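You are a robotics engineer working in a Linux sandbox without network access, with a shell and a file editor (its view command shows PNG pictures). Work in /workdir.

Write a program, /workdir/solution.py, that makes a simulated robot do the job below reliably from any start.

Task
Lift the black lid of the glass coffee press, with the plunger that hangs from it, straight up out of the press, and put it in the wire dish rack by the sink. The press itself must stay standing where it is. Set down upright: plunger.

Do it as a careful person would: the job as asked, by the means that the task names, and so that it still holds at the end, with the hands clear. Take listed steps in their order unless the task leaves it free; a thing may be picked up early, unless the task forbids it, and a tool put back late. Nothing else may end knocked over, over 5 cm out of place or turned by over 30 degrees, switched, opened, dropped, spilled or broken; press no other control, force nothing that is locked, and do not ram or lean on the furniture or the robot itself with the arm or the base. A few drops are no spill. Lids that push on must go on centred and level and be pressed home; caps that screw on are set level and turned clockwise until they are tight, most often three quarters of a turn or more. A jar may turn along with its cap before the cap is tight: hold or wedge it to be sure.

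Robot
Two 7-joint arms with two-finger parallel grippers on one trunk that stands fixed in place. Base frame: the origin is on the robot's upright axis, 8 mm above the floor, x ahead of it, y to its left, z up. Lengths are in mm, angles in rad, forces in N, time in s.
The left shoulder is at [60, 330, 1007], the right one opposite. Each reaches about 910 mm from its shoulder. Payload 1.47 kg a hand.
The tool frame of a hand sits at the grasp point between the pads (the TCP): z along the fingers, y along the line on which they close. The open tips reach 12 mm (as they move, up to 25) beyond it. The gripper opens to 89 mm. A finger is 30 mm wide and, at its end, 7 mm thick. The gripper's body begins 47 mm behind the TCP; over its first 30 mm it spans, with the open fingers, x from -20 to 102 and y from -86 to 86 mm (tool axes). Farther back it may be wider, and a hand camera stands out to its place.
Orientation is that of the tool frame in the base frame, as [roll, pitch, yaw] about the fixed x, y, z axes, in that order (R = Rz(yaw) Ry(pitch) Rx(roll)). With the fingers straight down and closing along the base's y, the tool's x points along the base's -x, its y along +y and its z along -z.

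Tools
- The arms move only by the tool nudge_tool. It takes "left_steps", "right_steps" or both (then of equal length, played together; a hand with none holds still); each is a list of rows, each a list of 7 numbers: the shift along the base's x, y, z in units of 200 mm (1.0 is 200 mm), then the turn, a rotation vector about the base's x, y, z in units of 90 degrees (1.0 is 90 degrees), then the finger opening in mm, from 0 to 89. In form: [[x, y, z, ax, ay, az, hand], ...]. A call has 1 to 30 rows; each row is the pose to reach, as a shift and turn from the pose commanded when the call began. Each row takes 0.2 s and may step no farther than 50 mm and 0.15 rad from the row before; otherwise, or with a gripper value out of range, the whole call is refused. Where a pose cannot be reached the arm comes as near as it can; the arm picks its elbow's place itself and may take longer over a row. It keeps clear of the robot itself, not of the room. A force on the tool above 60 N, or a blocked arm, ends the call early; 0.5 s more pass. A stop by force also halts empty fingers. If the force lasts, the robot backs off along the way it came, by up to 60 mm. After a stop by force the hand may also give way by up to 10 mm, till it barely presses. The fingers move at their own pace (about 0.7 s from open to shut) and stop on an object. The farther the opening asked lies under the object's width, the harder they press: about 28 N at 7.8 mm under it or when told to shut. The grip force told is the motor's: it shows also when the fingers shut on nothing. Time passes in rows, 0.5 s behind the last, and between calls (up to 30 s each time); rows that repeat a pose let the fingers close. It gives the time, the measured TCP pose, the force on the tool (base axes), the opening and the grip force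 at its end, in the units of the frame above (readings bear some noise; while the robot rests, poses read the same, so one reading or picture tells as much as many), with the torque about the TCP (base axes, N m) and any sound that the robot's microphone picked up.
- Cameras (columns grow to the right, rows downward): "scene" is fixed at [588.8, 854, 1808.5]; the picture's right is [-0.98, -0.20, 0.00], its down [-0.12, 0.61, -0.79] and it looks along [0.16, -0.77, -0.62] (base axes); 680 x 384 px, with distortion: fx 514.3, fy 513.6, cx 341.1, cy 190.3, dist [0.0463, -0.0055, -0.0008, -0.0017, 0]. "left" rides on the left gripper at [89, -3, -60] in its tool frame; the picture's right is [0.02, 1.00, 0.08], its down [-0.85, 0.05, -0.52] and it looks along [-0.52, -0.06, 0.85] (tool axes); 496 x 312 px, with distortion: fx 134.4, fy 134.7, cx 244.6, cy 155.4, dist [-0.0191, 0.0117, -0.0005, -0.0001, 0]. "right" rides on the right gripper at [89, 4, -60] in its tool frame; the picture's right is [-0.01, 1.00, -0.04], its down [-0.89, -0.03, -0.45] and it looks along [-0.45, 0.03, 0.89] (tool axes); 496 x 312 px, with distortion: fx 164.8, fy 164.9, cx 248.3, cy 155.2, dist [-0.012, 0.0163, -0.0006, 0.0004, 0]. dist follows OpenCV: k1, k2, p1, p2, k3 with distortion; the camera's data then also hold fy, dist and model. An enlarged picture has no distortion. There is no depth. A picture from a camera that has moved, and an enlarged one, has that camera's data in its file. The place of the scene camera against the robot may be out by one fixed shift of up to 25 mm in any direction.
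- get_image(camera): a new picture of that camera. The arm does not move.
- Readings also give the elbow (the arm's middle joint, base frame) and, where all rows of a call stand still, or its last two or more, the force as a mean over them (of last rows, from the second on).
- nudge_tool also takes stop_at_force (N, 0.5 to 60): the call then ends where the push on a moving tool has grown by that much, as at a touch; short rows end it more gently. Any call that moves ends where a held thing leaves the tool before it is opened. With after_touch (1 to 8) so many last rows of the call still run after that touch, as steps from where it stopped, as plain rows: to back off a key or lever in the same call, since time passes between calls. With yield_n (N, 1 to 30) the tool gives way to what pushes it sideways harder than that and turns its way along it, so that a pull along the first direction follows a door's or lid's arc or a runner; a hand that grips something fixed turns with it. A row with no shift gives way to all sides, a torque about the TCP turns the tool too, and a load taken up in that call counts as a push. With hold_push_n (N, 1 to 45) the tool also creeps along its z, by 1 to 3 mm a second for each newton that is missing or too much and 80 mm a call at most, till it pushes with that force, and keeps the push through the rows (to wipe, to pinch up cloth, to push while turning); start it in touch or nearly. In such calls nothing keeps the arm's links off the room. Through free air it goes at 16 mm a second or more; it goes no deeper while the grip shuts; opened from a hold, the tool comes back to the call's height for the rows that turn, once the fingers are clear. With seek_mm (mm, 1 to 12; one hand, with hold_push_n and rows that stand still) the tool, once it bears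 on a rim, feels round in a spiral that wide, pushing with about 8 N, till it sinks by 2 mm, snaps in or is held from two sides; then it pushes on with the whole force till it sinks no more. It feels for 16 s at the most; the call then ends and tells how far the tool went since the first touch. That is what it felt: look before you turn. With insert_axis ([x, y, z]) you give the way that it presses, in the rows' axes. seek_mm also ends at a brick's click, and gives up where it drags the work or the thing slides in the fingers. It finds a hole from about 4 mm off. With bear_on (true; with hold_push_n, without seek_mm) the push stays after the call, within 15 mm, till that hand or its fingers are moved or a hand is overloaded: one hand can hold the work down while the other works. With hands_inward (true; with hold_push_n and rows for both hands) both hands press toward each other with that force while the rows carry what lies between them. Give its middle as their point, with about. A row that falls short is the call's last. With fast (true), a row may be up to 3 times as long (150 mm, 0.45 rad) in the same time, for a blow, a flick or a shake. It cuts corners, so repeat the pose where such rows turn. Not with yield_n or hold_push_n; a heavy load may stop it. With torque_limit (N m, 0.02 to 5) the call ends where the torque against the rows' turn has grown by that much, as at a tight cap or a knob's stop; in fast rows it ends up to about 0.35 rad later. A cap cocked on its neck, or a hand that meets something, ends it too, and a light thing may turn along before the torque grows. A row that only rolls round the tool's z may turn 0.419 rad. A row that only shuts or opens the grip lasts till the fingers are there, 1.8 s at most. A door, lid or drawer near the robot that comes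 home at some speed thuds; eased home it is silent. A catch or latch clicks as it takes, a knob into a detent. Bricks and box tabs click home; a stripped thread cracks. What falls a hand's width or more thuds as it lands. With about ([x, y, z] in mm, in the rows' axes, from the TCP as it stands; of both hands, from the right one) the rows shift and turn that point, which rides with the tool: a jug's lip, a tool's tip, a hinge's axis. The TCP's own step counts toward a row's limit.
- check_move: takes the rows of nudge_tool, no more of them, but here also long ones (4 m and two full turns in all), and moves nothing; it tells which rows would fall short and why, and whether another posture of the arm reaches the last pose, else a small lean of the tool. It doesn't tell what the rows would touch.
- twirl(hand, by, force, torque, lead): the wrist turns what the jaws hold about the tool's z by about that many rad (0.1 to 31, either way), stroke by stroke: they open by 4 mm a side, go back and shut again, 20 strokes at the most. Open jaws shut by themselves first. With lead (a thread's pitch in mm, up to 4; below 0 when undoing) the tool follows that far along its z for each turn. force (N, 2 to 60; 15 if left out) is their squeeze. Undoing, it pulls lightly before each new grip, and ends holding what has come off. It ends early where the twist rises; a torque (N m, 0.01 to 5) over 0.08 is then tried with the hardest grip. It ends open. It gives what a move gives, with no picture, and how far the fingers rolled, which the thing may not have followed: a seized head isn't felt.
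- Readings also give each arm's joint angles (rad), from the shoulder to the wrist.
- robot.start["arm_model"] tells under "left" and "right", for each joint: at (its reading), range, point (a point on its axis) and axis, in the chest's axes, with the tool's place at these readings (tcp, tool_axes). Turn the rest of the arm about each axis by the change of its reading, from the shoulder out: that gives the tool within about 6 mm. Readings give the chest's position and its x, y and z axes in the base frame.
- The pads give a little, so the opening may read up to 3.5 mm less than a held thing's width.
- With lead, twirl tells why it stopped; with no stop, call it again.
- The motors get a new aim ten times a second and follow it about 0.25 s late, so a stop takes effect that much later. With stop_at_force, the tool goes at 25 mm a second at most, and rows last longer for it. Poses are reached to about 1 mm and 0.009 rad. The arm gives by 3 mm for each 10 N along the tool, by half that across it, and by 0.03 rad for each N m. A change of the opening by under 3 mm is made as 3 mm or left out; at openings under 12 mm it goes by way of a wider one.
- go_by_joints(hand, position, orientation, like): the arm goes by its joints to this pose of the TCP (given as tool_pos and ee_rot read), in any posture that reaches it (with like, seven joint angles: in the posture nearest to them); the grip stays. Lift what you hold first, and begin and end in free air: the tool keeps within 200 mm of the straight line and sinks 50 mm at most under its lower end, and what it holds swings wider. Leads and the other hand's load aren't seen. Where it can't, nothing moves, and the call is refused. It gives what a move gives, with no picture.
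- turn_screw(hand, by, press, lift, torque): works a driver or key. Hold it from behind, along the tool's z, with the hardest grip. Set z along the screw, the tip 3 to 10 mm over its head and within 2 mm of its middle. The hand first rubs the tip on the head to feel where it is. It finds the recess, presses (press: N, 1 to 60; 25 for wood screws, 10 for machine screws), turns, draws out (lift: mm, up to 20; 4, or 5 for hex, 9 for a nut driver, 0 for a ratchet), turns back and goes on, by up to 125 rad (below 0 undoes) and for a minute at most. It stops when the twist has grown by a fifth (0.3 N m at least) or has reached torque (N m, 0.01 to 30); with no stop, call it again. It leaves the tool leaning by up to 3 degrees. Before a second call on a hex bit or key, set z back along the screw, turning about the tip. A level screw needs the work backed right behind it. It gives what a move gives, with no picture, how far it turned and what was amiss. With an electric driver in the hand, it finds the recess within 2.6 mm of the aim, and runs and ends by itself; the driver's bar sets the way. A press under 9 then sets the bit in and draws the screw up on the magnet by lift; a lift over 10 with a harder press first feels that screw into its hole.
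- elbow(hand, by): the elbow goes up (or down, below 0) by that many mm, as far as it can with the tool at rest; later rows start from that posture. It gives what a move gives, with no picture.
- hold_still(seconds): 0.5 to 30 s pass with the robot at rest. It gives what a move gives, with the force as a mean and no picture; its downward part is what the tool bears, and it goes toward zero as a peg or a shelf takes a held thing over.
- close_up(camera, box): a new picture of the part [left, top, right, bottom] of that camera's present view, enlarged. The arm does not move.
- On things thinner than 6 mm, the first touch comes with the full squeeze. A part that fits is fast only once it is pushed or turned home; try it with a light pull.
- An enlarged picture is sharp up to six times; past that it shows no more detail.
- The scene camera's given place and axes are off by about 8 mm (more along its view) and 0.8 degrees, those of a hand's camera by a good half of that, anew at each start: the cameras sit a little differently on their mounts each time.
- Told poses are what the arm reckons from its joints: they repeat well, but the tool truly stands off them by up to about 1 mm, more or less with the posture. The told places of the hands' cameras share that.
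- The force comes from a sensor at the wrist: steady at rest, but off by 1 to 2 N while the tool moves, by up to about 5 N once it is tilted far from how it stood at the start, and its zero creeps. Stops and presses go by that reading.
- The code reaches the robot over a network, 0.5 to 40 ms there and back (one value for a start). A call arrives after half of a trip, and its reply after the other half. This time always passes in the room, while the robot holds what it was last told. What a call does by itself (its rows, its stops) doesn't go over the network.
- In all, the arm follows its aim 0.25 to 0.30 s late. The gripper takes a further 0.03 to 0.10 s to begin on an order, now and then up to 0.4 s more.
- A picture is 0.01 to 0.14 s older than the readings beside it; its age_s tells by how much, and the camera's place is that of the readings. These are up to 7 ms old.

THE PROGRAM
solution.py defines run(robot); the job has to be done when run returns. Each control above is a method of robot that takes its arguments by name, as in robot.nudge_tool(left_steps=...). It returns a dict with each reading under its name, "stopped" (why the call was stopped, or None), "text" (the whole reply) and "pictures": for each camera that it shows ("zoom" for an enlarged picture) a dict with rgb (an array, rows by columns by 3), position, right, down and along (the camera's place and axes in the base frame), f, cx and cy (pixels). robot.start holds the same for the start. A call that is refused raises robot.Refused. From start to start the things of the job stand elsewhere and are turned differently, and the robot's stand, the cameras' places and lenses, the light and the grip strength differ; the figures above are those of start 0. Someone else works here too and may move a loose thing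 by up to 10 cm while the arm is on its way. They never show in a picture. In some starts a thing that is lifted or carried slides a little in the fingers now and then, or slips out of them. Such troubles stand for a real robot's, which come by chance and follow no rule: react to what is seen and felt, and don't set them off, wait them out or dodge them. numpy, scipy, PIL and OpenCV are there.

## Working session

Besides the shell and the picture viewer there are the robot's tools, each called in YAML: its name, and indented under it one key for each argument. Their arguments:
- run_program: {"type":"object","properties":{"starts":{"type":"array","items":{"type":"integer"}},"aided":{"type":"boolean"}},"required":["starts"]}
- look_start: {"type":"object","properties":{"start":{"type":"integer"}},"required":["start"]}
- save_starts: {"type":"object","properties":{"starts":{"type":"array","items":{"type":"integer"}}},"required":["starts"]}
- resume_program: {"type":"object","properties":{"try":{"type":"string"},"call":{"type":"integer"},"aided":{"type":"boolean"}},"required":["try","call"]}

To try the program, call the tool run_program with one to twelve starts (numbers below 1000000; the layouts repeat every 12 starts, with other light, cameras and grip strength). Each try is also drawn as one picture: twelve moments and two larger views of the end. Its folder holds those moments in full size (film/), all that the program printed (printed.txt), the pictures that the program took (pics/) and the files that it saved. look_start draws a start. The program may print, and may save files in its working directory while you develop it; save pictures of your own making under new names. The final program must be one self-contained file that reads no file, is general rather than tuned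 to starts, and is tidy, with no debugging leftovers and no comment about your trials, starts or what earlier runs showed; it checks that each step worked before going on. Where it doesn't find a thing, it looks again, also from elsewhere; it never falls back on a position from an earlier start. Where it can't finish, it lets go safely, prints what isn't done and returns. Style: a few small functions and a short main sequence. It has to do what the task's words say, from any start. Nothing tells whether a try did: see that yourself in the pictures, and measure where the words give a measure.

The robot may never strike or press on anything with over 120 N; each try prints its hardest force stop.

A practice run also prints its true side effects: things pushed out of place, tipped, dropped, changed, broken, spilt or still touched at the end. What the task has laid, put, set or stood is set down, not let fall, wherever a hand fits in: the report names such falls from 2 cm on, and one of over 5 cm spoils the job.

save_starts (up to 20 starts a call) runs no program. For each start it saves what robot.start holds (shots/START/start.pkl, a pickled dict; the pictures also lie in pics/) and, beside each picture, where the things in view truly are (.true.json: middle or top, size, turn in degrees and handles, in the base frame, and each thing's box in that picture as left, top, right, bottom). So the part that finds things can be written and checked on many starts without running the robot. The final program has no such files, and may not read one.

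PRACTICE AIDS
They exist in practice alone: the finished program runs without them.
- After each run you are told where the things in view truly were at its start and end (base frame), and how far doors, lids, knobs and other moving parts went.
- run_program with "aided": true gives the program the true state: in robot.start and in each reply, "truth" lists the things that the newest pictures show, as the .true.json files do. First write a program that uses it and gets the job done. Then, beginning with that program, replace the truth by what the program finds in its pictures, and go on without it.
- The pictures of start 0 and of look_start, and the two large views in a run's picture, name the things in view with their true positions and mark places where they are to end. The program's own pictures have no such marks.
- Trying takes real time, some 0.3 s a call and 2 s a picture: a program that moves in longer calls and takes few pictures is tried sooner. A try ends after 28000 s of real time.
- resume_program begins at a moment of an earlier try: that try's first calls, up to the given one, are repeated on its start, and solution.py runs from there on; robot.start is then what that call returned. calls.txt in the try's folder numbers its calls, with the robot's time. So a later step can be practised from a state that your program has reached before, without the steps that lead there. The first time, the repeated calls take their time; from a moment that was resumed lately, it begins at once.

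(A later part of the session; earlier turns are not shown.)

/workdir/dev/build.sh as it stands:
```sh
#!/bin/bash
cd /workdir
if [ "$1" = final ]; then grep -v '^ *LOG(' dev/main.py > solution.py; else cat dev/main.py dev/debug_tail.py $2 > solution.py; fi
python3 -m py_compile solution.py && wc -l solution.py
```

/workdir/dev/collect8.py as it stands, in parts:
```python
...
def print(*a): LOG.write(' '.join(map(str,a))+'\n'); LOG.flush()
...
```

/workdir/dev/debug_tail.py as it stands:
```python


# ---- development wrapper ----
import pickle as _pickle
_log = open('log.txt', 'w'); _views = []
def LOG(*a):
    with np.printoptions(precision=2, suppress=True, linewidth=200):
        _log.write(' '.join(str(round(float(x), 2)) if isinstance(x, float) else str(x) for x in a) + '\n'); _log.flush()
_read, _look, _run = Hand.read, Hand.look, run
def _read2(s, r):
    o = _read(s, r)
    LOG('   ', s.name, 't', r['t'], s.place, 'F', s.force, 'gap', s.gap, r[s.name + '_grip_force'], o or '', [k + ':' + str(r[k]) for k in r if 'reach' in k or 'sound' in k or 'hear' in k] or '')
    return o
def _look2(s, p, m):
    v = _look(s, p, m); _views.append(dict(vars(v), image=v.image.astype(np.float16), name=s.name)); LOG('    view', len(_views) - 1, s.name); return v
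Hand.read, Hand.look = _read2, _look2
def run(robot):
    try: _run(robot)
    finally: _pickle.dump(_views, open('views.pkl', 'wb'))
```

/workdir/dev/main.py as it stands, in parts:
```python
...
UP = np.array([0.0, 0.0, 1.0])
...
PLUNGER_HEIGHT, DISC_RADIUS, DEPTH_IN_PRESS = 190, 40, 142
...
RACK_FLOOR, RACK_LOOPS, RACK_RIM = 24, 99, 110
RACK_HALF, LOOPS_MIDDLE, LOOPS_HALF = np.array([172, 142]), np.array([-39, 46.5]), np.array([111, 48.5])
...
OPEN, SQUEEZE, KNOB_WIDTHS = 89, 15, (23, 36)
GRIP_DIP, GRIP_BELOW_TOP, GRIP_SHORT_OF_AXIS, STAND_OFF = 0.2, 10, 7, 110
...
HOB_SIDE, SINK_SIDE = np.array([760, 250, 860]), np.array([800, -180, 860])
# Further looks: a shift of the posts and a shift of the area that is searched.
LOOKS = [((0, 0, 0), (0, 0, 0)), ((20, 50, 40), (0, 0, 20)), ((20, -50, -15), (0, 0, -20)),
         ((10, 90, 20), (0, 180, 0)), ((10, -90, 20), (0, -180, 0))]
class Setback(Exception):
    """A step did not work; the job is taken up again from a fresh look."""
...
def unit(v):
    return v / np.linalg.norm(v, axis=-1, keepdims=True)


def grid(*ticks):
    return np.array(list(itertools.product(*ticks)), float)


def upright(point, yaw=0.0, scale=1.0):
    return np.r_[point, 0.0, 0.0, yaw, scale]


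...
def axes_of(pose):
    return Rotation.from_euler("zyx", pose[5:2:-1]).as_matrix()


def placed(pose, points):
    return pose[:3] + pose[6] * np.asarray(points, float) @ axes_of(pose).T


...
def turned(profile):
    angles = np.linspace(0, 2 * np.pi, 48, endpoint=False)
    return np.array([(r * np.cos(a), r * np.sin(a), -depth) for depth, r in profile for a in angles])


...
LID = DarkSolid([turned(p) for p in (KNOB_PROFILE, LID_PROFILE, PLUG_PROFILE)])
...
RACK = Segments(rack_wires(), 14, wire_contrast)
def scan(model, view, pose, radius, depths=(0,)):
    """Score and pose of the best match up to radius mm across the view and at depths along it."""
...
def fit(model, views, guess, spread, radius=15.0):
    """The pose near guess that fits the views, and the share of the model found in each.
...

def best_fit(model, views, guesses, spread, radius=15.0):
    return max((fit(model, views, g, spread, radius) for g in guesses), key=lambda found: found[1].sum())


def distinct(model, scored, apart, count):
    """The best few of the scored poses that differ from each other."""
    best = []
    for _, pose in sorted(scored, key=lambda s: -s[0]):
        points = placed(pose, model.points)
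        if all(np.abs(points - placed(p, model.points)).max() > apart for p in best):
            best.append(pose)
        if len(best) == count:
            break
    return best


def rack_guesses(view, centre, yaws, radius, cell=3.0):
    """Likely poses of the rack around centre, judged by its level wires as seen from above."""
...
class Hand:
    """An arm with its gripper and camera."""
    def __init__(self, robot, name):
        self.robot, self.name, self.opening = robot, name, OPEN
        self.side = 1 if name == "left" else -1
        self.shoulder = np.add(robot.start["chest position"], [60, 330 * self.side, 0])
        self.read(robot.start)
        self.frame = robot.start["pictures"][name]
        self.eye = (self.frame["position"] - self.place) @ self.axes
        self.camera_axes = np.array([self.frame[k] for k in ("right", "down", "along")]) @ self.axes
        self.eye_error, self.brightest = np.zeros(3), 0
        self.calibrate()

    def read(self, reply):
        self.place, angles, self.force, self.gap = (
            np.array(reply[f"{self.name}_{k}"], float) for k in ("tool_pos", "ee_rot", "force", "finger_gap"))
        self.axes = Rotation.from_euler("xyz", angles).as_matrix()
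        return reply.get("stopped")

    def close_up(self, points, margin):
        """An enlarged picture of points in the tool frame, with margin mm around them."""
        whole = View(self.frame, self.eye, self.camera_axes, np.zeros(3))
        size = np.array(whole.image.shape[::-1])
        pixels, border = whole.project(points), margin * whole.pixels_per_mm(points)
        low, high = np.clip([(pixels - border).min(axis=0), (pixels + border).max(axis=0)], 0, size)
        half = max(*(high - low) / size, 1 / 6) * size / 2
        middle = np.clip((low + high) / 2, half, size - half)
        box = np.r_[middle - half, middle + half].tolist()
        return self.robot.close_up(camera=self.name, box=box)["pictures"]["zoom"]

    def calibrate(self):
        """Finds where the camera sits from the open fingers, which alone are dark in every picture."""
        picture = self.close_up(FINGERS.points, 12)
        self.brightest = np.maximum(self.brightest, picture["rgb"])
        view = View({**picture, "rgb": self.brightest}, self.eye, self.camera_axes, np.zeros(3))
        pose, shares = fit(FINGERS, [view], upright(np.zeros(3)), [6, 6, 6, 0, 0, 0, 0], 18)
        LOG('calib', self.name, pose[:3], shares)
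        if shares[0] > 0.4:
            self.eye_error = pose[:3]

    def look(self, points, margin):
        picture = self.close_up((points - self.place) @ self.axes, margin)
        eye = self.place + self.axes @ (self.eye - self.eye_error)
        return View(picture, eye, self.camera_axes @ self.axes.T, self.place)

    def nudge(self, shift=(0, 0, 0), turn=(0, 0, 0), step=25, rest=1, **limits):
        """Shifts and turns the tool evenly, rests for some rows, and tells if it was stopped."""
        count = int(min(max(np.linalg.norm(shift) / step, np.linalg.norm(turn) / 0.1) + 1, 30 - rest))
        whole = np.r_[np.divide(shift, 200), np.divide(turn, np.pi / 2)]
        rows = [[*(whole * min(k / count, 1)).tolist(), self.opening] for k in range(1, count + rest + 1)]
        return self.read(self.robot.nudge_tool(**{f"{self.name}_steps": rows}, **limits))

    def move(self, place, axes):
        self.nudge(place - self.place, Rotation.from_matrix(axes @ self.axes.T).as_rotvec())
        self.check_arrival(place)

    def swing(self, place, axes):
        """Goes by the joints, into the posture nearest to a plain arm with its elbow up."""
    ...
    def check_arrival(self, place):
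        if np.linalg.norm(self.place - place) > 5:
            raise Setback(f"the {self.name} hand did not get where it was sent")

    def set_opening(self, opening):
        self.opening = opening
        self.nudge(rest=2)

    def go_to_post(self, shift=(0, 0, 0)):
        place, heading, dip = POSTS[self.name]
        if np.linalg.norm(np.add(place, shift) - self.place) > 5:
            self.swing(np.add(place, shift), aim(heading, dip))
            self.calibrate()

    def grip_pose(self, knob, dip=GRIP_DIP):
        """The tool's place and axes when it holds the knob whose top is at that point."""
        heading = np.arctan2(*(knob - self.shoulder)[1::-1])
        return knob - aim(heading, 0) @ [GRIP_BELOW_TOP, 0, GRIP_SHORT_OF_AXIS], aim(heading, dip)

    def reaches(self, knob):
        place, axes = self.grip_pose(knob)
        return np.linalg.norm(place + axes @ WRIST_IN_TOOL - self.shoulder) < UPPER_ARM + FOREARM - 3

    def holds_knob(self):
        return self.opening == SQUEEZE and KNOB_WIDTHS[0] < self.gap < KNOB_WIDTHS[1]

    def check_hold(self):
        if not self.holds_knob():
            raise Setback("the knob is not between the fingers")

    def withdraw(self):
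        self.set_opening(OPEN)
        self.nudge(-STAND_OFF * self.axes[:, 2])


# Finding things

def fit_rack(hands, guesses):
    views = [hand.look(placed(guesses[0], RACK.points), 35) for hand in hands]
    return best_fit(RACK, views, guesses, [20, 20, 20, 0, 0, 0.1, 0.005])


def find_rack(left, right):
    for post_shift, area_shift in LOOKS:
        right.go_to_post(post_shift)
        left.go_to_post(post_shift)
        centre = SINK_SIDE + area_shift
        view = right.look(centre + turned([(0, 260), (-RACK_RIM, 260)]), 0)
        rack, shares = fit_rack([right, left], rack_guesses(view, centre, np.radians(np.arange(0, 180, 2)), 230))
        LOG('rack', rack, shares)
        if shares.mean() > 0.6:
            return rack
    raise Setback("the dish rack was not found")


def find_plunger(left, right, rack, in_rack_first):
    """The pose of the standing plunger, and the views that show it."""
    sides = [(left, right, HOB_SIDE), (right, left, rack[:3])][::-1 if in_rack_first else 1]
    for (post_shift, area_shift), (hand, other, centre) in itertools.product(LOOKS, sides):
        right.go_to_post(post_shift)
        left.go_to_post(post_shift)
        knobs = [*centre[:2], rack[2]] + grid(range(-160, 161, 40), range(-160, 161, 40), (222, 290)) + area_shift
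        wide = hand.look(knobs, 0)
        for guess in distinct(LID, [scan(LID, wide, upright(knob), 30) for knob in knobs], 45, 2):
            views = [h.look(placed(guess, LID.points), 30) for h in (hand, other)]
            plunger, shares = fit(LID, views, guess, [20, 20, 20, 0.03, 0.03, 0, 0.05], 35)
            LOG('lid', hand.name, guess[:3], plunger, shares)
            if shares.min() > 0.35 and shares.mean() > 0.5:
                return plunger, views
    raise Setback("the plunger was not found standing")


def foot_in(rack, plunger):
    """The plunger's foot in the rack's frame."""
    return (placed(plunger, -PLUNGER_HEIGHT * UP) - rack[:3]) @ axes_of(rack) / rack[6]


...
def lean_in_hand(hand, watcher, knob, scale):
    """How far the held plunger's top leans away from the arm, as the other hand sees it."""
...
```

```bash
cd /workdir; python3 - <<'EOF'
s=open('dev/main.py').read()
s=s.replace("self.eye_error, self.brightest = np.zeros(3), 0","self.eye_error, self.finger_share, self.brightest = np.zeros(3), 0.45, 0")
s=s.replace('''        if shares[0] > 0.4:
            self.eye_error = pose[:3]
''','''        if shares[0] > self.finger_share:
            self.eye_error, self.finger_share = pose[:3], shares[0]
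''')
s=s.replace("box = np.r_[middle - half, middle + half].tolist()","box = np.r_[middle - half, middle + half].round(2).tolist()")
s=s.replace('''    def move(self, place, axes):
        self.nudge(place - self.place, Rotation.from_matrix(axes @ self.axes.T).as_rotvec())
        self.check_arrival(place)
''','''    def head_for(self, place, axes):
        self.nudge(place - self.place, Rotation.from_matrix(axes @ self.axes.T).as_rotvec())

    def move(self, place, axes):
        self.head_for(place, axes)
        self.check_arrival(place)
''')
a=s.index('def best_fit(');b=s.index('def distinct(')
s=s[:a]+s[b:]
a=s.index('# Finding things')
s=s[:a]+'''# Finding things

def fit_rack(hands, guesses):
    """For each guess, the share of the wires that both hands see and the fitted pose."""
    views = [hand.look(placed(guesses[0], RACK.points), 35) for hand in hands]
    fits = [fit(RACK, views, guess, [20, 20, 20, 0, 0, 0.1, 0.005]) for guess in guesses]
    LOG('shares', *[f[1] for f in fits])
    return [(shares.mean(), pose) for pose, shares in fits]


def find_rack(left, right):
    for post_shift, area_shift in LOOKS:
        right.go_to_post(post_shift)
        left.go_to_post(post_shift)
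        centre = SINK_SIDE + area_shift
        wide = right.look(centre + turned([(0, 260), (-RACK_RIM, 260)]), 0)
        guesses = rack_guesses(wide, centre, np.radians(np.arange(0, 180, 2)), 230)
        share, rack = max(fit_rack([right, left], guesses), key=score_of)
        LOG('rack', rack, share)
        if share > 0.57:
            return rack
    raise Setback("the dish rack was not found")


def follow_rack(watcher, hand, rack):
    """The rack's pose now, in case it has been moved."""
    wide = watcher.look(placed(rack, RACK.points), 80)
    guesses = rack_guesses(wide, rack[:3], rack[5] + np.radians(np.arange(-30, 31, 2)), 130)
    *others, (share, kept) = fit_rack([watcher, hand], [*guesses, rack])
    share, seen = max([*others, (share + 0.03, kept)], key=score_of)
    LOG('rack again', seen, share)
    return seen if share > 0.45 else rack


def find_plunger(left, right, rack, rack_first):
    """The pose of the standing plunger, and the views that show it."""
    sides = [(left, right, HOB_SIDE), (right, left, rack)][::-1 if rack_first else 1]
    for (post_shift, area_shift), (hand, other, centre) in itertools.product(LOOKS, sides):
        right.go_to_post(post_shift)
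        left.go_to_post(post_shift)
        knobs = [*centre[:2], rack[2]] + grid(range(-160, 161, 40), range(-160, 161, 40), KNOB_HEIGHTS) + area_shift
        wide = hand.look(knobs, 0)
        for guess in distinct(LID, [scan(LID, wide, upright(knob), 30) for knob in knobs], 45, 2):
            views = [h.look(placed(guess, LID.points), 30) for h in (hand, other)]
            plunger, shares = fit(LID, views, guess, [20, 20, 20, 0.03, 0.03, 0, 0.05], 35)
            LOG('lid', hand.name, guess[:3], plunger, shares)
            if shares.min() > 0.4 and shares.mean() > 0.53:
                return plunger, views
    raise Setback("the plunger was not found standing")


def foot_in(rack, plunger):
    """The plunger's foot in the rack's frame."""
    return (placed(plunger, -PLUNGER_HEIGHT * UP) - rack[:3]) @ axes_of(rack)


def is_over(rack, plunger):
    return (np.abs(foot_in(rack, plunger)[:2]) < RACK_HALF).all()


def stands_in(rack, plunger):
    return is_over(rack, plunger) and foot_in(rack, plunger)[2] < RACK_FLOOR + 30 and np.hypot(*plunger[3:5]) < 0.1


# Planning

def above_rim(rack, plunger, spot):
    """Where the knob's top is when the plunger hangs over spot, clear of the rack."""
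    return np.r_[spot[:2], rack[2] + RACK_RIM + PLUNGER_HEIGHT * plunger[6] + 35]


def lifted_clear(rack, plunger):
    """Where the knob's top is when the plunger has been lifted out of the press or the rack."""
    if is_over(rack, plunger):
        return above_rim(rack, plunger, plunger)
    return plunger[:3] + (DEPTH_IN_PRESS * plunger[6] + 30) * UP


def free_spots(hand, rack, plunger, press, on_loops):
    """Places for the knob's top where this hand can stand the plunger, each with its merit."""
    spots = grid(range(-130, 131, 4), range(-100, 101, 4))
    beyond_loops = (np.abs(spots - LOOPS_MIDDLE) - LOOPS_HALF).max(axis=1)
    within_walls = (RACK_HALF - np.abs(spots)).min(axis=1)
    room = np.minimum(10 - beyond_loops if on_loops else beyond_loops, within_walls) - DISC_RADIUS * plunger[6]
    height = (RACK_LOOPS if on_loops else RACK_FLOOR) + PLUNGER_HEIGHT * plunger[6]
    knobs = placed(rack, np.c_[spots, np.full(len(spots), height)])
    arm = (knobs - hand.shoulder)[:, :2]
    beside_press = np.abs(unit(arm)[:, ::-1] * [1, -1] @ (press - hand.shoulder)[:2])
    merit = np.minimum(room, 22) - 0.02 * np.linalg.norm(spots, axis=1) - 0.01 * np.linalg.norm(arm, axis=1)
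    return [(merit[i], knobs[i]) for i in np.flatnonzero((room > 4) & (beside_press > 170))
            if hand.reaches(above_rim(rack, plunger, knobs[i]))]


def choose_spot(hands, rack, plunger, press):
    """A hand and its spot on the rack's floor; else one on the plate loops, for the other hand to go on from."""
    for on_loops in (False, True):
        options = [(merit - 0.04 * np.linalg.norm(plunger[:3] - hand.shoulder), hand, spot)
                   for hand in hands for merit, spot in free_spots(hand, rack, plunger, press, on_loops)]
        if options:
            LOG('spot', on_loops, max(options, key=score_of)[::2])
            return max(options, key=score_of)[1:]
    raise Setback("no hand reaches both the plunger and a free place in the rack")


# The steps

def approach(hand, plunger, views):
    """Brings the open fingers round the knob, looking again on the way. Returns the plunger's refined pose."""
    place, axes = hand.grip_pose(plunger[:3])
    hand.swing(place - STAND_OFF * axes[:, 2], axes)
    near = hand.look(placed(plunger, LID.points), 25)
    plunger, shares = fit(LID, [near, *views], upright(plunger[:3], 0, plunger[6]), [20, 20, 20, 0, 0, 0, 0.03], 10)
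    LOG('near', plunger, shares)
    if shares[0] < 0.3:
        raise Setback("the plunger is no longer where it was seen")
    hand.move(*hand.grip_pose(plunger[:3]))
    seen, shares = fit(LID, [hand.look(placed(plunger, LID.points), 15)], plunger, [20, 20, 0, 0, 0, 0, 0], 5)
    LOG('over', seen - plunger, shares)
    if shares[0] < 0.15 or np.linalg.norm(seen - plunger) > 7:
        raise Setback("the plunger is no longer where it was seen")
    return plunger


def pick_up(hand, rack, plunger):
    """Grips the knob and lifts it straight up, weighing on the way so that the press is not taken along."""
    top = hand.place[2] + lifted_clear(rack, plunger)[2] - plunger[2]
    hand.set_opening(45)
    unloaded = hand.force[2]
    hand.set_opening(SQUEEZE)
    hand.check_hold()
    hand.nudge(19 * UP, step=5, rest=3)
    LOG('load', unloaded - hand.force[2])
    hand.check_hold()
    if unloaded - hand.force[2] > 3.5:
        raise Setback("more than the plunger hangs on the knob")
    hand.nudge((top - hand.place[2]) * UP, step=15)
    hand.check_arrival([*hand.place[:2], top])
    hand.check_hold()


def hover(hand, knob, press, dip):
    """Carries the knob to that point, keeping its height until the press and its handle are passed."""
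    if np.linalg.norm((hand.place - press)[:2]) < 100:
        way = (knob - press)[:2]
        past = press[:2] + way * min(1, 160 / np.linalg.norm(way))
        hand.move(*hand.grip_pose(np.r_[past, hand.place[2] + GRIP_BELOW_TOP], dip))
    hand.move(*hand.grip_pose(knob, dip))
    hand.check_hold()


def lower(hand, spot):
    """Goes down to a light touch and tells if it came at the height of spot."""
    height = spot[2] - GRIP_BELOW_TOP
    touched = hand.nudge((height - 18 - hand.place[2]) * UP, step=4, rest=0, stop_at_force=2)
    LOG('lower', touched, hand.place[2] - height)
    return touched and hand.place[2] < height + 35


def set_down(hand, watcher, rack, plunger, press, spot):
    """Stands the plunger in the rack. Where its foot catches on a wire, tries again a little aside."""
    dip = GRIP_DIP
    for aside in (0, 0, 7, -7, 14, -14):
        hover(hand, above_rim(rack, plunger, spot), press, dip)
        dip -= lean_in_hand(hand, watcher, upright(above_rim(rack, plunger, spot), 0, plunger[6]))
        rack = follow_rack(watcher, hand, rack)
        spot = choose_spot([hand], rack, plunger, press)[1] + axes_of(rack) @ [aside, -aside, 0]
        hover(hand, above_rim(rack, plunger, spot), press, dip)
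        if lower(hand, spot):
            return
        hand.check_hold()
    raise Setback("the plunger found no footing in the rack")


def put_back(hand, rack, plunger):
    """Returns the held plunger to where it was taken from."""
    if np.linalg.norm((hand.place - plunger[:3])[:2]) > 20:
        place, axes = hand.grip_pose(lifted_clear(rack, plunger))
        hand.nudge((place[2] - hand.place[2]) * UP)
        hand.head_for(place, axes)
    lower(hand, plunger)


def transfer(hands, rack, plunger, views, press):
    """One go at moving the plunger into the rack. It ends with an empty hand and tells if the plunger got there."""
    able = [hand for hand in hands if hand.reaches(lifted_clear(rack, plunger))]
    hand, spot = choose_spot(able, rack, plunger, press)
    try:
        plunger = approach(hand, plunger, views)
        pick_up(hand, rack, plunger)
        set_down(hand, hands[hand is hands[0]], rack, plunger, press, spot)
        return True
    except (Setback, hand.robot.Refused) as trouble:
        print(f"Starting over: {trouble}.")
        if hand.holds_knob():
            put_back(hand, rack, plunger)
        return False
    finally:
        hand.withdraw()


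def run(robot):
    try:
        hands = Hand(robot, "left"), Hand(robot, "right")
        rack = find_rack(*hands)
        plunger, views = find_plunger(*hands, rack, rack_first=False)
        press = plunger[:3]
        for _ in range(5):
            if not is_over(rack, plunger):
                press = plunger[:3]
            arrived = transfer(hands, rack, plunger, views, press)
            rack = find_rack(*hands)
            plunger, views = find_plunger(*hands, rack, rack_first=arrived)
            if stands_in(rack, plunger):
                print("Done: the plunger stands upright in the dish rack.")
                return
        raise Setback("every attempt failed")
    except (Setback, robot.Refused) as trouble:
        print(f"Not done: the plunger was not seen standing in the dish rack; {trouble}.")
'''
s=s.replace('''def foot_in(rack''','''def lean_in_hand(hand, watcher, guess):
    """How far the held plunger's top leans away from the arm, as the other hand sees it."""
    seen, shares = fit(LID, [watcher.look(placed(guess, LID.points), 35)], guess, [6, 6, 12, 0.06, 0.06, 0, 0], 22)
    lean = axes_of(seen)[:, 2] @ np.cross(UP, hand.axes[:, 1])
    LOG('hang', seen - guess, np.degrees(lean), shares)
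    return lean if shares[0] > 0.25 and abs(lean) > 0.025 else 0.0


def foot_in(rack''')
s=s.replace('''def distinct(model''','''def score_of(option):
    return option[0]


def distinct(model''').replace("key=lambda s: -s[0])","key=score_of, reverse=True)")
s=s.replace('''# Further looks''','''# Heights over the counter around which the knob is looked for.
KNOB_HEIGHTS = 222, 290
# Further looks''')
open('dev/main.py','w').write(s)
EOF
dev/build.sh
```

```text
633 solution.py
```

run_program:
  starts: [2,3,100,101,102,103,104,105,106,107,108,109]

```text
start 2: the program ran to its end; ended at 87 s after 113 calls; force stops 0; side effects: none; picture: runs/011_start2/film.png
truly, at the start (base frame, mm): plunger middle [737.0, 179.0, 983.0], turned -106.0 degrees; dish rack middle [862.0, -180.0, 908.0], turned 1.0 degrees; coffee press middle [730.0, 154.0, 948.0], turned -106.0 degrees
truly, at the end (base frame, mm): plunger middle [911.0, -229.0, 921.0], turned -80.0 degrees; dish rack middle [862.0, -180.0, 908.0], turned 1.0 degrees; coffee press middle [730.0, 154.0, 948.0], turned -106.0 degrees; cooker back right knob middle [542.0, 324.0, 802.0], turned to 180.0 degrees (shut 180.0, open 0.0); cooker front right knob middle [544.0, 233.0, 802.0], turned to 180.0 degrees (shut 180.0, open 0.0); cooker back left knob middle [540.0, 416.0, 802.0], turned to 180.0 degrees (shut 180.0, open 0.0); cooker oven dial middle [546.0, 142.0, 802.0], turned to 0.0 degrees (shut 0.0, open 260.0); cooker front left knob middle [539.0, 507.0, 802.0], turned to 180.0 degrees (shut 180.0, open 0.0)
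truly, parts that move: cooker back left knob turns from 180 (shut) to 0 (open) degrees: 180 at the start, 180 to 180 on the way, 180 at the end; cooker back right knob turns from 180 (shut) to 0 (open) degrees: 180 at the start, 180 to 180 on the way, 180 at the end; cooker front left knob turns from 180 (shut) to 0 (open) degrees: 180 at the start, 180 to 180 on the way, 180 at the end; cooker front right knob turns from 180 (shut) to 0 (open) degrees: 180 at the start, 180 to 180 on the way, 180 at the end; cooker oven dial turns from 0 (shut) to 260 (open) degrees: 0 at the start, 0 to 0 on the way, 0 at the end; galley sink tap spout turns from 0 (shut) to 60 (open) degrees: 0 at the start, 0 to 0 on the way, 0 at the end
Starting over: the right hand did not get where it was sent.
Starting over: the knob is not between the fingers.
Not done: the plunger was not seen standing in the dish rack; the plunger was not found standing.

start 3: the program ran to its end; ended at 97 s after 80 calls; force stops 0; side effects: none; picture: runs/011_start3/film.png
truly, at the start (base frame, mm): plunger middle [739.0, 307.0, 987.0], turned -100.0 degrees; dish rack middle [887.0, -81.0, 911.0], turned 97.0 degrees; coffee press middle [735.0, 282.0, 951.0], turned -100.0 degrees
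truly, at the end (base frame, mm): plunger middle [816.0, 32.0, 978.0], turned -120.0 degrees; dish rack middle [887.0, -81.0, 911.0], turned 97.0 degrees; coffee press middle [735.0, 282.0, 951.0], turned -100.0 degrees; cooker back right knob middle [537.0, 424.0, 805.0], turned to 180.0 degrees (shut 180.0, open 0.0); cooker front right knob middle [546.0, 333.0, 805.0], turned to 180.0 degrees (shut 180.0, open 0.0); cooker back left knob middle [527.0, 514.0, 805.0], turned to 180.0 degrees (shut 180.0, open 0.0); cooker oven dial middle [555.0, 242.0, 805.0], turned to -0.0 degrees (shut 0.0, open 260.0); cooker front left knob middle [518.0, 605.0, 805.0], turned to 180.0 degrees (shut 180.0, open 0.0)
truly, parts that move: cooker back right knob turns from 180 (shut) to 0 (open) degrees: 180 at the start, 180 to 180 on the way, 180 at the end; cooker front right knob turns from 180 (shut) to 0 (open) degrees: 180 at the start, 180 to 180 on the way, 180 at the end; cooker back left knob turns from 180 (shut) to 0 (open) degrees: 180 at the start, 180 to 180 on the way, 180 at the end; cooker oven dial turns from 0 (shut) to 260 (open) degrees: -0 at the start, -0 to -0 on the way, -0 at the end; cooker front left knob turns from 180 (shut) to 0 (open) degrees: 180 at the start, 180 to 180 on the way, 180 at the end
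Starting over: the plunger is no longer where it was seen.
Starting over: the plunger is no longer where it was seen.
Starting over: the plunger is no longer where it was seen.
Done: the plunger stands upright in the dish rack.

start 100: the program ran to its end; ended at 51 s after 38 calls; force stops 0; side effects: none; picture: runs/011_start100/film.png
truly, at the start (base frame, mm): plunger middle [739.0, 218.0, 1001.0], turned -90.0 degrees; dish rack middle [816.0, -192.0, 920.0], turned -174.0 degrees; coffee press middle [739.0, 191.0, 964.0], turned -90.0 degrees
truly, at the end (base frame, mm): plunger middle [783.0, -126.0, 991.0], turned -113.0 degrees; dish rack middle [816.0, -192.0, 920.0], turned -174.0 degrees; coffee press middle [739.0, 191.0, 964.0], turned -90.0 degrees; cooker back left knob middle [542.0, 421.0, 814.0], turned to 180.0 degrees (shut 180.0, open 0.0); cooker back right knob middle [542.0, 330.0, 814.0], turned to 180.0 degrees (shut 180.0, open 0.0); cooker front left knob middle [542.0, 512.0, 814.0], turned to 180.0 degrees (shut 180.0, open 0.0); cooker front right knob middle [543.0, 239.0, 814.0], turned to 180.0 degrees (shut 180.0, open 0.0); cooker oven dial middle [543.0, 147.0, 814.0], turned to 0.0 degrees (shut 0.0, open 260.0)
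truly, parts that move: cooker back left knob turns from 180 (shut) to 0 (open) degrees: 180 at the start, 180 to 180 on the way, 180 at the end; cooker back right knob turns from 180 (shut) to 0 (open) degrees: 180 at the start, 180 to 180 on the way, 180 at the end; cooker front left knob turns from 180 (shut) to 0 (open) degrees: 180 at the start, 180 to 180 on the way, 180 at the end; cooker front right knob turns from 180 (shut) to 0 (open) degrees: 180 at the start, 180 to 180 on the way, 180 at the end; cooker oven dial turns from 0 (shut) to 260 (open) degrees: 0 at the start, 0 to 0 on the way, 0 at the end
Done: the plunger stands upright in the dish rack.

start 101: the program ran to its end; ended at 50 s after 38 calls; force stops 0; side effects: none; picture: runs/011_start101/film.png
truly, at the start (base frame, mm): plunger middle [758.0, 256.0, 983.0], turned -81.0 degrees; dish rack middle [895.0, -201.0, 909.0], turned 107.0 degrees; coffee press middle [762.0, 231.0, 948.0], turned -81.0 degrees
truly, at the end (base frame, mm): plunger middle [825.0, -89.0, 974.0], turned -108.0 degrees; dish rack middle [895.0, -201.0, 909.0], turned 107.0 degrees; coffee press middle [762.0, 231.0, 948.0], turned -81.0 degrees; cooker back left knob middle [562.0, 440.0, 803.0], turned to 180.0 degrees (shut 180.0, open 0.0); cooker back right knob middle [567.0, 349.0, 803.0], turned to 180.0 degrees (shut 180.0, open 0.0); cooker front left knob middle [557.0, 531.0, 803.0], turned to 180.0 degrees (shut 180.0, open 0.0); cooker front right knob middle [572.0, 257.0, 803.0], turned to 180.0 degrees (shut 180.0, open 0.0); cooker oven dial middle [577.0, 166.0, 803.0], turned to 0.0 degrees (shut 0.0, open 260.0)
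truly, parts that move: cooker back right knob turns from 180 (shut) to 0 (open) degrees: 180 at the start, 180 to 180 on the way, 180 at the end; cooker back left knob turns from 180 (shut) to 0 (open) degrees: 180 at the start, 180 to 180 on the way, 180 at the end; cooker front right knob turns from 180 (shut) to 0 (open) degrees: 180 at the start, 180 to 180 on the way, 180 at the end; cooker front left knob turns from 180 (shut) to 0 (open) degrees: 180 at the start, 180 to 180 on the way, 180 at the end; cooker oven dial turns from 0 (shut) to 260 (open) degrees: 0 at the start, 0 to 0 on the way, 0 at the end
Done: the plunger stands upright in the dish rack.

start 102: the program ran to its end; ended at 53 s after 38 calls; force stops 0; side effects: none; picture: runs/011_start102/film.png
truly, at the start (base frame, mm): plunger middle [689.0, 256.0, 989.0], turned -93.0 degrees; dish rack middle [787.0, -179.0, 913.0], turned 22.0 degrees; coffee press middle [688.0, 230.0, 953.0], turned -93.0 degrees; cooker front left knob middle [508.0, 550.0, 807.0], turned to 180.0 degrees (shut 180.0, open 0.0)
truly, at the end (base frame, mm): plunger middle [717.0, -275.0, 980.0], turned -129.0 degrees; dish rack middle [787.0, -179.0, 913.0], turned 22.0 degrees; coffee press middle [688.0, 230.0, 954.0], turned -93.0 degrees; cooker back right knob middle [507.0, 368.0, 807.0], turned to 180.0 degrees (shut 180.0, open 0.0); cooker back left knob middle [507.0, 459.0, 807.0], turned to 180.0 degrees (shut 180.0, open 0.0); cooker front right knob middle [507.0, 277.0, 807.0], turned to 180.0 degrees (shut 180.0, open 0.0); cooker front left knob middle [508.0, 550.0, 807.0], turned to 180.0 degrees (shut 180.0, open 0.0); cooker oven dial middle [506.0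, 185.0, 807.0], turned to -0.0 degrees (shut 0.0, open 260.0)
truly, parts that move: cooker front left knob turns from 180 (shut) to 0 (open) degrees: 180 at the start, 180 to 180 on the way, 180 at the end; cooker back right knob turns from 180 (shut) to 0 (open) degrees: 180 at the start, 180 to 180 on the way, 180 at the end; cooker back left knob turns from 180 (shut) to 0 (open) degrees: 180 at the start, 180 to 180 on the way, 180 at the end; cooker front right knob turns from 180 (shut) to 0 (open) degrees: 180 at the start, 180 to 180 on the way, 180 at the end; cooker oven dial turns from 0 (shut) to 260 (open) degrees: -0 at the start, -0 to -0 on the way, -0 at the end; galley sink tap spout turns from 0 (shut) to 60 (open) degrees: 0 at the start, 0 to 0 on the way, 0 at the end
Done: the plunger stands upright in the dish rack.

start 103: the program ran to its end; ended at 50 s after 38 calls; force stops 0; side effects: none; picture: runs/011_start103/film.png
truly, at the start (base frame, mm): plunger middle [732.0, 176.0, 988.0], turned -86.0 degrees; dish rack middle [765.0, -210.0, 916.0], turned 91.0 degrees; coffee press middle [733.0, 151.0, 954.0], turned -86.0 degrees
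truly, at the end (base frame, mm): plunger middle [830.0, -122.0, 980.0], turned -104.0 degrees; dish rack middle [765.0, -210.0, 916.0], turned 91.0 degrees; coffee press middle [733.0, 151.0, 954.0], turned -86.0 degrees; cooker back left knob middle [561.0, 415.0, 810.0], turned to 180.0 degrees (shut 180.0, open 0.0); cooker back right knob middle [558.0, 323.0, 810.0], turned to 180.0 degrees (shut 180.0, open 0.0); cooker front left knob middle [565.0, 506.0, 810.0], turned to 180.0 degrees (shut 180.0, open 0.0); cooker front right knob middle [555.0, 232.0, 810.0], turned to 180.0 degrees (shut 180.0, open 0.0); cooker oven dial middle [551.0, 141.0, 810.0], turned to 0.0 degrees (shut 0.0, open 260.0)
truly, parts that move: cooker back left knob turns from 180 (shut) to 0 (open) degrees: 180 at the start, 180 to 180 on the way, 180 at the end; cooker back right knob turns from 180 (shut) to 0 (open) degrees: 180 at the start, 180 to 180 on the way, 180 at the end; cooker front left knob turns from 180 (shut) to 0 (open) degrees: 180 at the start, 180 to 180 on the way, 180 at the end; cooker front right knob turns from 180 (shut) to 0 (open) degrees: 180 at the start, 180 to 180 on the way, 180 at the end; cooker oven dial turns from 0 (shut) to 260 (open) degrees: 0 at the start, 0 to 0 on the way, 0 at the end
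Done: the plunger stands upright in the dish rack.

start 104: the program ran to its end; ended at 52 s after 38 calls; force stops 0; side effects: none; picture: runs/011_start104/film.png
truly, at the start (base frame, mm): plunger middle [711.0, 224.0, 982.0], turned -101.0 degrees; dish rack middle [818.0, -231.0, 911.0], turned -175.0 degrees; coffee press middle [706.0, 200.0, 948.0], turned -101.0 degrees
truly, at the end (base frame, mm): plunger middle [785.0, -167.0, 974.0], turned -132.0 degrees; dish rack middle [818.0, -231.0, 911.0], turned -175.0 degrees; coffee press middle [706.0, 200.0, 948.0], turned -101.0 degrees; cooker back right knob middle [540.0, 358.0, 805.0], turned to 180.0 degrees (shut 180.0, open 0.0); cooker back left knob middle [546.0, 450.0, 805.0], turned to 180.0 degrees (shut 180.0, open 0.0); cooker front right knob middle [534.0, 267.0, 805.0], turned to 180.0 degrees (shut 180.0, open 0.0); cooker front left knob middle [551.0, 541.0, 805.0], turned to 180.0 degrees (shut 180.0, open 0.0); cooker oven dial middle [529.0, 176.0, 805.0], turned to -0.0 degrees (shut 0.0, open 260.0)
truly, parts that move: cooker back right knob turns from 180 (shut) to 0 (open) degrees: 180 at the start, 180 to 180 on the way, 180 at the end; cooker back left knob turns from 180 (shut) to 0 (open) degrees: 180 at the start, 180 to 180 on the way, 180 at the end; cooker front right knob turns from 180 (shut) to 0 (open) degrees: 180 at the start, 180 to 180 on the way, 180 at the end; cooker front left knob turns from 180 (shut) to 0 (open) degrees: 180 at the start, 180 to 180 on the way, 180 at the end; cooker oven dial turns from 0 (shut) to 260 (open) degrees: -0 at the start, -0 to -0 on the way, -0 at the end
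Done: the plunger stands upright in the dish rack.

start 105: the program ran to its end; ended at 50 s after 38 calls; force stops 0; side effects: none; picture: runs/011_start105/film.png
truly, at the start (base frame, mm): plunger middle [704.0, 201.0, 989.0], turned -96.0 degrees; dish rack middle [722.0, -253.0, 913.0], turned 176.0 degrees; coffee press middle [701.0, 176.0, 954.0], turned -96.0 degrees
truly, at the end (base frame, mm): plunger middle [698.0, -185.0, 980.0], turned -124.0 degrees; dish rack middle [722.0, -253.0, 913.0], turned 176.0 degrees; coffee press middle [701.0, 176.0, 954.0], turned -96.0 degrees; cooker back left knob middle [527.0, 430.0, 807.0], turned to 180.0 degrees (shut 180.0, open 0.0); cooker back right knob middle [523.0, 338.0, 807.0], turned to 180.0 degrees (shut 180.0, open 0.0); cooker front left knob middle [531.0, 521.0, 807.0], turned to 180.0 degrees (shut 180.0, open 0.0); cooker front right knob middle [518.0, 247.0, 807.0], turned to 180.0 degrees (shut 180.0, open 0.0); cooker oven dial middle [514.0, 156.0, 807.0], turned to 0.0 degrees (shut 0.0, open 260.0)
truly, parts that move: cooker back left knob turns from 180 (shut) to 0 (open) degrees: 180 at the start, 180 to 180 on the way, 180 at the end; cooker back right knob turns from 180 (shut) to 0 (open) degrees: 180 at the start, 180 to 180 on the way, 180 at the end; cooker front left knob turns from 180 (shut) to 0 (open) degrees: 180 at the start, 180 to 180 on the way, 180 at the end; cooker front right knob turns from 180 (shut) to 0 (open) degrees: 180 at the start, 180 to 180 on the way, 180 at the end; cooker oven dial turns from 0 (shut) to 260 (open) degrees: 0 at the start, 0 to 0 on the way, 0 at the end
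Done: the plunger stands upright in the dish rack.

start 106: the program ran to its end; ended at 51 s after 38 calls; force stops 0; side effects: none; picture: runs/011_start106/film.png
truly, at the start (base frame, mm): plunger middle [724.0, 223.0, 998.0], turned -92.0 degrees; dish rack middle [853.0, -192.0, 920.0], turned -154.0 degrees; coffee press middle [723.0, 196.0, 962.0], turned -92.0 degrees
truly, at the end (base frame, mm): plunger middle [809.0, -141.0, 989.0], turned -117.0 degrees; dish rack middle [853.0, -192.0, 920.0], turned -154.0 degrees; coffee press middle [723.0, 196.0, 962.0], turned -92.0 degrees; cooker back left knob middle [535.0, 411.0, 814.0], turned to 180.0 degrees (shut 180.0, open 0.0); cooker back right knob middle [541.0, 320.0, 814.0], turned to 180.0 degrees (shut 180.0, open 0.0); cooker front left knob middle [529.0, 502.0, 814.0], turned to 180.0 degrees (shut 180.0, open 0.0); cooker front right knob middle [547.0, 229.0, 814.0], turned to 180.0 degrees (shut 180.0, open 0.0); cooker oven dial middle [553.0, 138.0, 814.0], turned to -0.0 degrees (shut 0.0, open 260.0); pot lid middle [894.0, 484.0, 900.0], turned 143.0 degrees
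truly, parts that move: cooker back left knob turns from 180 (shut) to 0 (open) degrees: 180 at the start, 180 to 180 on the way, 180 at the end; cooker back right knob turns from 180 (shut) to 0 (open) degrees: 180 at the start, 180 to 180 on the way, 180 at the end; cooker front left knob turns from 180 (shut) to 0 (open) degrees: 180 at the start, 180 to 180 on the way, 180 at the end; cooker front right knob turns from 180 (shut) to 0 (open) degrees: 180 at the start, 180 to 180 on the way, 180 at the end; cooker oven dial turns from 0 (shut) to 260 (open) degrees: -0 at the start, -0 to -0 on the way, -0 at the end
Done: the plunger stands upright in the dish rack.

start 107: the program ran to its end; ended at 50 s after 38 calls; force stops 0; side effects: none; picture: runs/011_start107/film.png
truly, at the start (base frame, mm): plunger middle [754.0, 283.0, 991.0], turned -96.0 degrees; dish rack middle [855.0, -82.0, 911.0], turned -11.0 degrees; coffee press middle [751.0, 256.0, 954.0], turned -96.0 degrees
truly, at the end (base frame, mm): plunger middle [813.0, -133.0, 981.0], turned -130.0 degrees; dish rack middle [855.0, -82.0, 911.0], turned -11.0 degrees; coffee press middle [751.0, 256.0, 954.0], turned -96.0 degrees; cooker back right knob middle [550.0, 414.0, 805.0], turned to 180.0 degrees (shut 180.0, open 0.0); cooker front right knob middle [558.0, 323.0, 805.0], turned to 180.0 degrees (shut 180.0, open 0.0); cooker back left knob middle [542.0, 505.0, 805.0], turned to 180.0 degrees (shut 180.0, open 0.0); cooker oven dial middle [567.0, 232.0, 805.0], turned to 0.0 degrees (shut 0.0, open 260.0); cooker front left knob middle [534.0, 596.0, 805.0], turned to 180.0 degrees (shut 180.0, open 0.0)
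truly, parts that move: cooker back right knob turns from 180 (shut) to 0 (open) degrees: 180 at the start, 180 to 180 on the way, 180 at the end; cooker front right knob turns from 180 (shut) to 0 (open) degrees: 180 at the start, 180 to 180 on the way, 180 at the end; cooker back left knob turns from 180 (shut) to 0 (open) degrees: 180 at the start, 180 to 180 on the way, 180 at the end; cooker oven dial turns from 0 (shut) to 260 (open) degrees: 0 at the start, 0 to 0 on the way, 0 at the end; cooker front left knob turns from 180 (shut) to 0 (open) degrees: 180 at the start, 180 to 180 on the way, 180 at the end
Done: the plunger stands upright in the dish rack.

start 108: the program ran to its end; ended at 49 s after 38 calls; force stops 0; side effects: none; picture: runs/011_start108/film.png
truly, at the start (base frame, mm): plunger middle [749.0, 195.0, 977.0], turned -99.0 degrees; dish rack middle [869.0, -185.0, 905.0], turned -13.0 degrees; coffee press middle [745.0, 170.0, 943.0], turned -99.0 degrees
truly, at the end (base frame, mm): plunger middle [763.0, -226.0, 969.0], turned -127.0 degrees; dish rack middle [869.0, -185.0, 905.0], turned -13.0 degrees; coffee press middle [745.0, 170.0, 943.0], turned -99.0 degrees; cooker back left knob middle [551.0, 416.0, 799.0], turned to 180.0 degrees (shut 180.0, open 0.0); cooker back right knob middle [554.0, 324.0, 799.0], turned to 180.0 degrees (shut 180.0, open 0.0); cooker front left knob middle [548.0, 507.0, 799.0], turned to 180.0 degrees (shut 180.0, open 0.0); cooker front right knob middle [557.0, 233.0, 799.0], turned to 180.0 degrees (shut 180.0, open 0.0); cooker oven dial middle [560.0, 142.0, 799.0], turned to -0.0 degrees (shut 0.0, open 260.0)
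truly, parts that move: cooker back left knob turns from 180 (shut) to 0 (open) degrees: 180 at the start, 180 to 180 on the way, 180 at the end; cooker back right knob turns from 180 (shut) to 0 (open) degrees: 180 at the start, 180 to 180 on the way, 180 at the end; cooker front left knob turns from 180 (shut) to 0 (open) degrees: 180 at the start, 180 to 180 on the way, 180 at the end; cooker front right knob turns from 180 (shut) to 0 (open) degrees: 180 at the start, 180 to 180 on the way, 180 at the end; cooker oven dial turns from 0 (shut) to 260 (open) degrees: -0 at the start, -0 to -0 on the way, -0 at the end
Done: the plunger stands upright in the dish rack.

start 109: the program ran to its end; ended at 78 s after 63 calls; force stops 0; side effects: none; picture: runs/011_start109/film.png
truly, at the start (base frame, mm): plunger middle [726.0, 233.0, 984.0], turned -105.0 degrees; dish rack middle [871.0, -155.0, 907.0], turned 26.0 degrees; coffee press middle [719.0, 208.0, 948.0], turned -105.0 degrees; cooker oven dial middle [555.0, 160.0, 801.0], turned to 0.0 degrees (shut 0.0, open 260.0); cooker front right knob middle [549.0, 251.0, 801.0], turned to 180.0 degrees (shut 180.0, open 0.0)
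truly, at the end (base frame, mm): plunger middle [871.0, -228.0, 974.0], turned -135.0 degrees; dish rack middle [871.0, -155.0, 907.0], turned 26.0 degrees; coffee press middle [721.0, 207.0, 948.0], turned -104.0 degrees; cooker back left knob middle [536.0, 433.0, 801.0], turned to 180.0 degrees (shut 180.0, open 0.0); cooker back right knob middle [543.0, 342.0, 801.0], turned to 180.0 degrees (shut 180.0, open 0.0); cooker front left knob middle [530.0, 524.0, 801.0], turned to 180.0 degrees (shut 180.0, open 0.0); cooker front right knob middle [549.0, 251.0, 801.0], turned to 180.0 degrees (shut 180.0, open 0.0); cooker oven dial middle [555.0, 160.0, 801.0], turned to 0.0 degrees (shut 0.0, open 260.0)
truly, parts that move: cooker oven dial turns from 0 (shut) to 260 (open) degrees: 0 at the start, 0 to 0 on the way, 0 at the end; cooker front right knob turns from 180 (shut) to 0 (open) degrees: 180 at the start, 180 to 180 on the way, 180 at the end; cooker back left knob turns from 180 (shut) to 0 (open) degrees: 180 at the start, 180 to 180 on the way, 180 at the end; cooker back right knob turns from 180 (shut) to 0 (open) degrees: 180 at the start, 180 to 180 on the way, 180 at the end; cooker front left knob turns from 180 (shut) to 0 (open) degrees: 180 at the start, 180 to 180 on the way, 180 at the end; galley sink tap spout turns from 0 (shut) to 60 (open) degrees: 0 at the start, 0 to 0 on the way, 0 at the end
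Done: the plunger stands upright in the dish rack.
```

```bash
cd /workdir; python3 dev/rep.py 011
```

```text
2(2) R 1,1,1 (63) L(78,76) N 0,0,0 (60) O -1,-1 (77) W 1.7 R 1,2,2 (65) L(74,76) N 0,0,1 (64) O 0,0 (78) W 1.8 R 1,1,2 (64) L(31,22) L(28,16) L(28,11) L(27,8) L(35,6) L(32,21) L(29,17) L(35,5) L(35,37) L(36,6) L(32,24) L(28,16) L(38,4) L(42,21) L(25,33) L(27,13) L(40,19) L(42,18) L(33,13) L(30,14) c 65
3(3) R -1,2,-1 (77) L(86,77) N -4,0,3 (55) O 8,5 (33) R -1,1,-2 (78) L(86,74) N -4,0,2 (58) O 8,5 (33) R -1,1,-2 (77) L(86,75) N -4,0,2 (58) O 8,5 (29) R -4,0,0 (75) L(85,77) N -4,0,3 (58) O 3,0 (54) W 1.0 H 1 0.2d (51) R2 0,3,0 (64) D 6 R -1,2,-2 (74) L(79,90) c 80
100(4) R 0,3,1 (74) L(88,66) N -3,0,3 (51) O 1,-1 (57) W 1.3 H -2 0.6d (51) R2 0,2,1 (63) D 3 R 0,3,1 (70) L(84,83) c 73
101(5) R 0,1,1 (81) L(86,81) N -3,0,2 (51) O 2,-1 (57) W 1.4 H -1 -0.7d (49) R2 -2,-1,2 (64) D 8 R -1,0,0 (77) L(86,84) c 72
102(6) R -2,1,-4 (70) L(88,80) N -1,1,2 (45) O 0,-1 (68) W 1.0 H -6 0.8d (43) R2 0,1,-4 (56) D 6 R -3,1,-4 (67) L(99,89) c 79
103(7) R 0,-3,-2 (80) L(89,91) N -2,-1,1 (42) O 1,0 (63) W 1.1 H 0 -0.1d (48) R2 0,-2,-2 (62) D 3 R 0,-3,-2 (78) L(86,92) c 49
104(8) R -3,-1,-2 (74) L(84,91) N -2,1,-1 (55) O 1,1 (68) W 1.0 H 0 0.8d (45) R2 -2,2,-2 (54) D 4 R -4,-1,-2 (71) L(91,84) c 76
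105(9) R 1,-1,1 (78) L(88,86) N 0,1,3 (61) O 0,0 (62) W 1.7 H -2 -0.3d (47) R2 2,-2,2 (62) D 0 R 1,-1,1 (76) L(71,80) c 69
106(10) R -2,1,3 (68) L(81,70) N -1,0,3 (60) O 2,1 (75) W 2.0 H 1 0.1d (51) R2 -1,0,2 (56) D 2 R -3,1,3 (66) L(93,82) c 48
107(11) R 2,3,1 (73) L(90,81) N -1,0,2 (60) O 1,-1 (57) W 1.6 H -3 -0.3d (51) R2 -1,1,4 (54) D 4 R 1,3,0 (68) L(98,91) c 63
108(0) R 0,0,0 (76) L(81,85) N -2,-1,2 (57) O 1,0 (65) W 2.6 H 0 -0.3d (48) R2 2,0,-1 (70) D 3 R -1,0,0 (71) L(94,88) c 68
109(1) R 1,1,0 (74) L(88,77) N -2,1,1 (54) O 1,0 (58) W 0.9 H 2 -0.2d (47) R2 1,1,-2 (64) D 3 R 1,0,0 (72) L(98,78) N 106,-355,67 (94) O 0,0 (78) W 1.0 H -5 1.0d (43) R2 3,4,-5 (65) D 8 R 0,1,0 (73) L(99,87) c 56
R [-0.5  0.6 -0.2] [1.7 1.5 1.8]
N [  4.4 -20.7   5.7] [25.4 83.5 15.4]
R2 [ 0.1  0.8 -0.4] [1.5 1.8 2.5]
```

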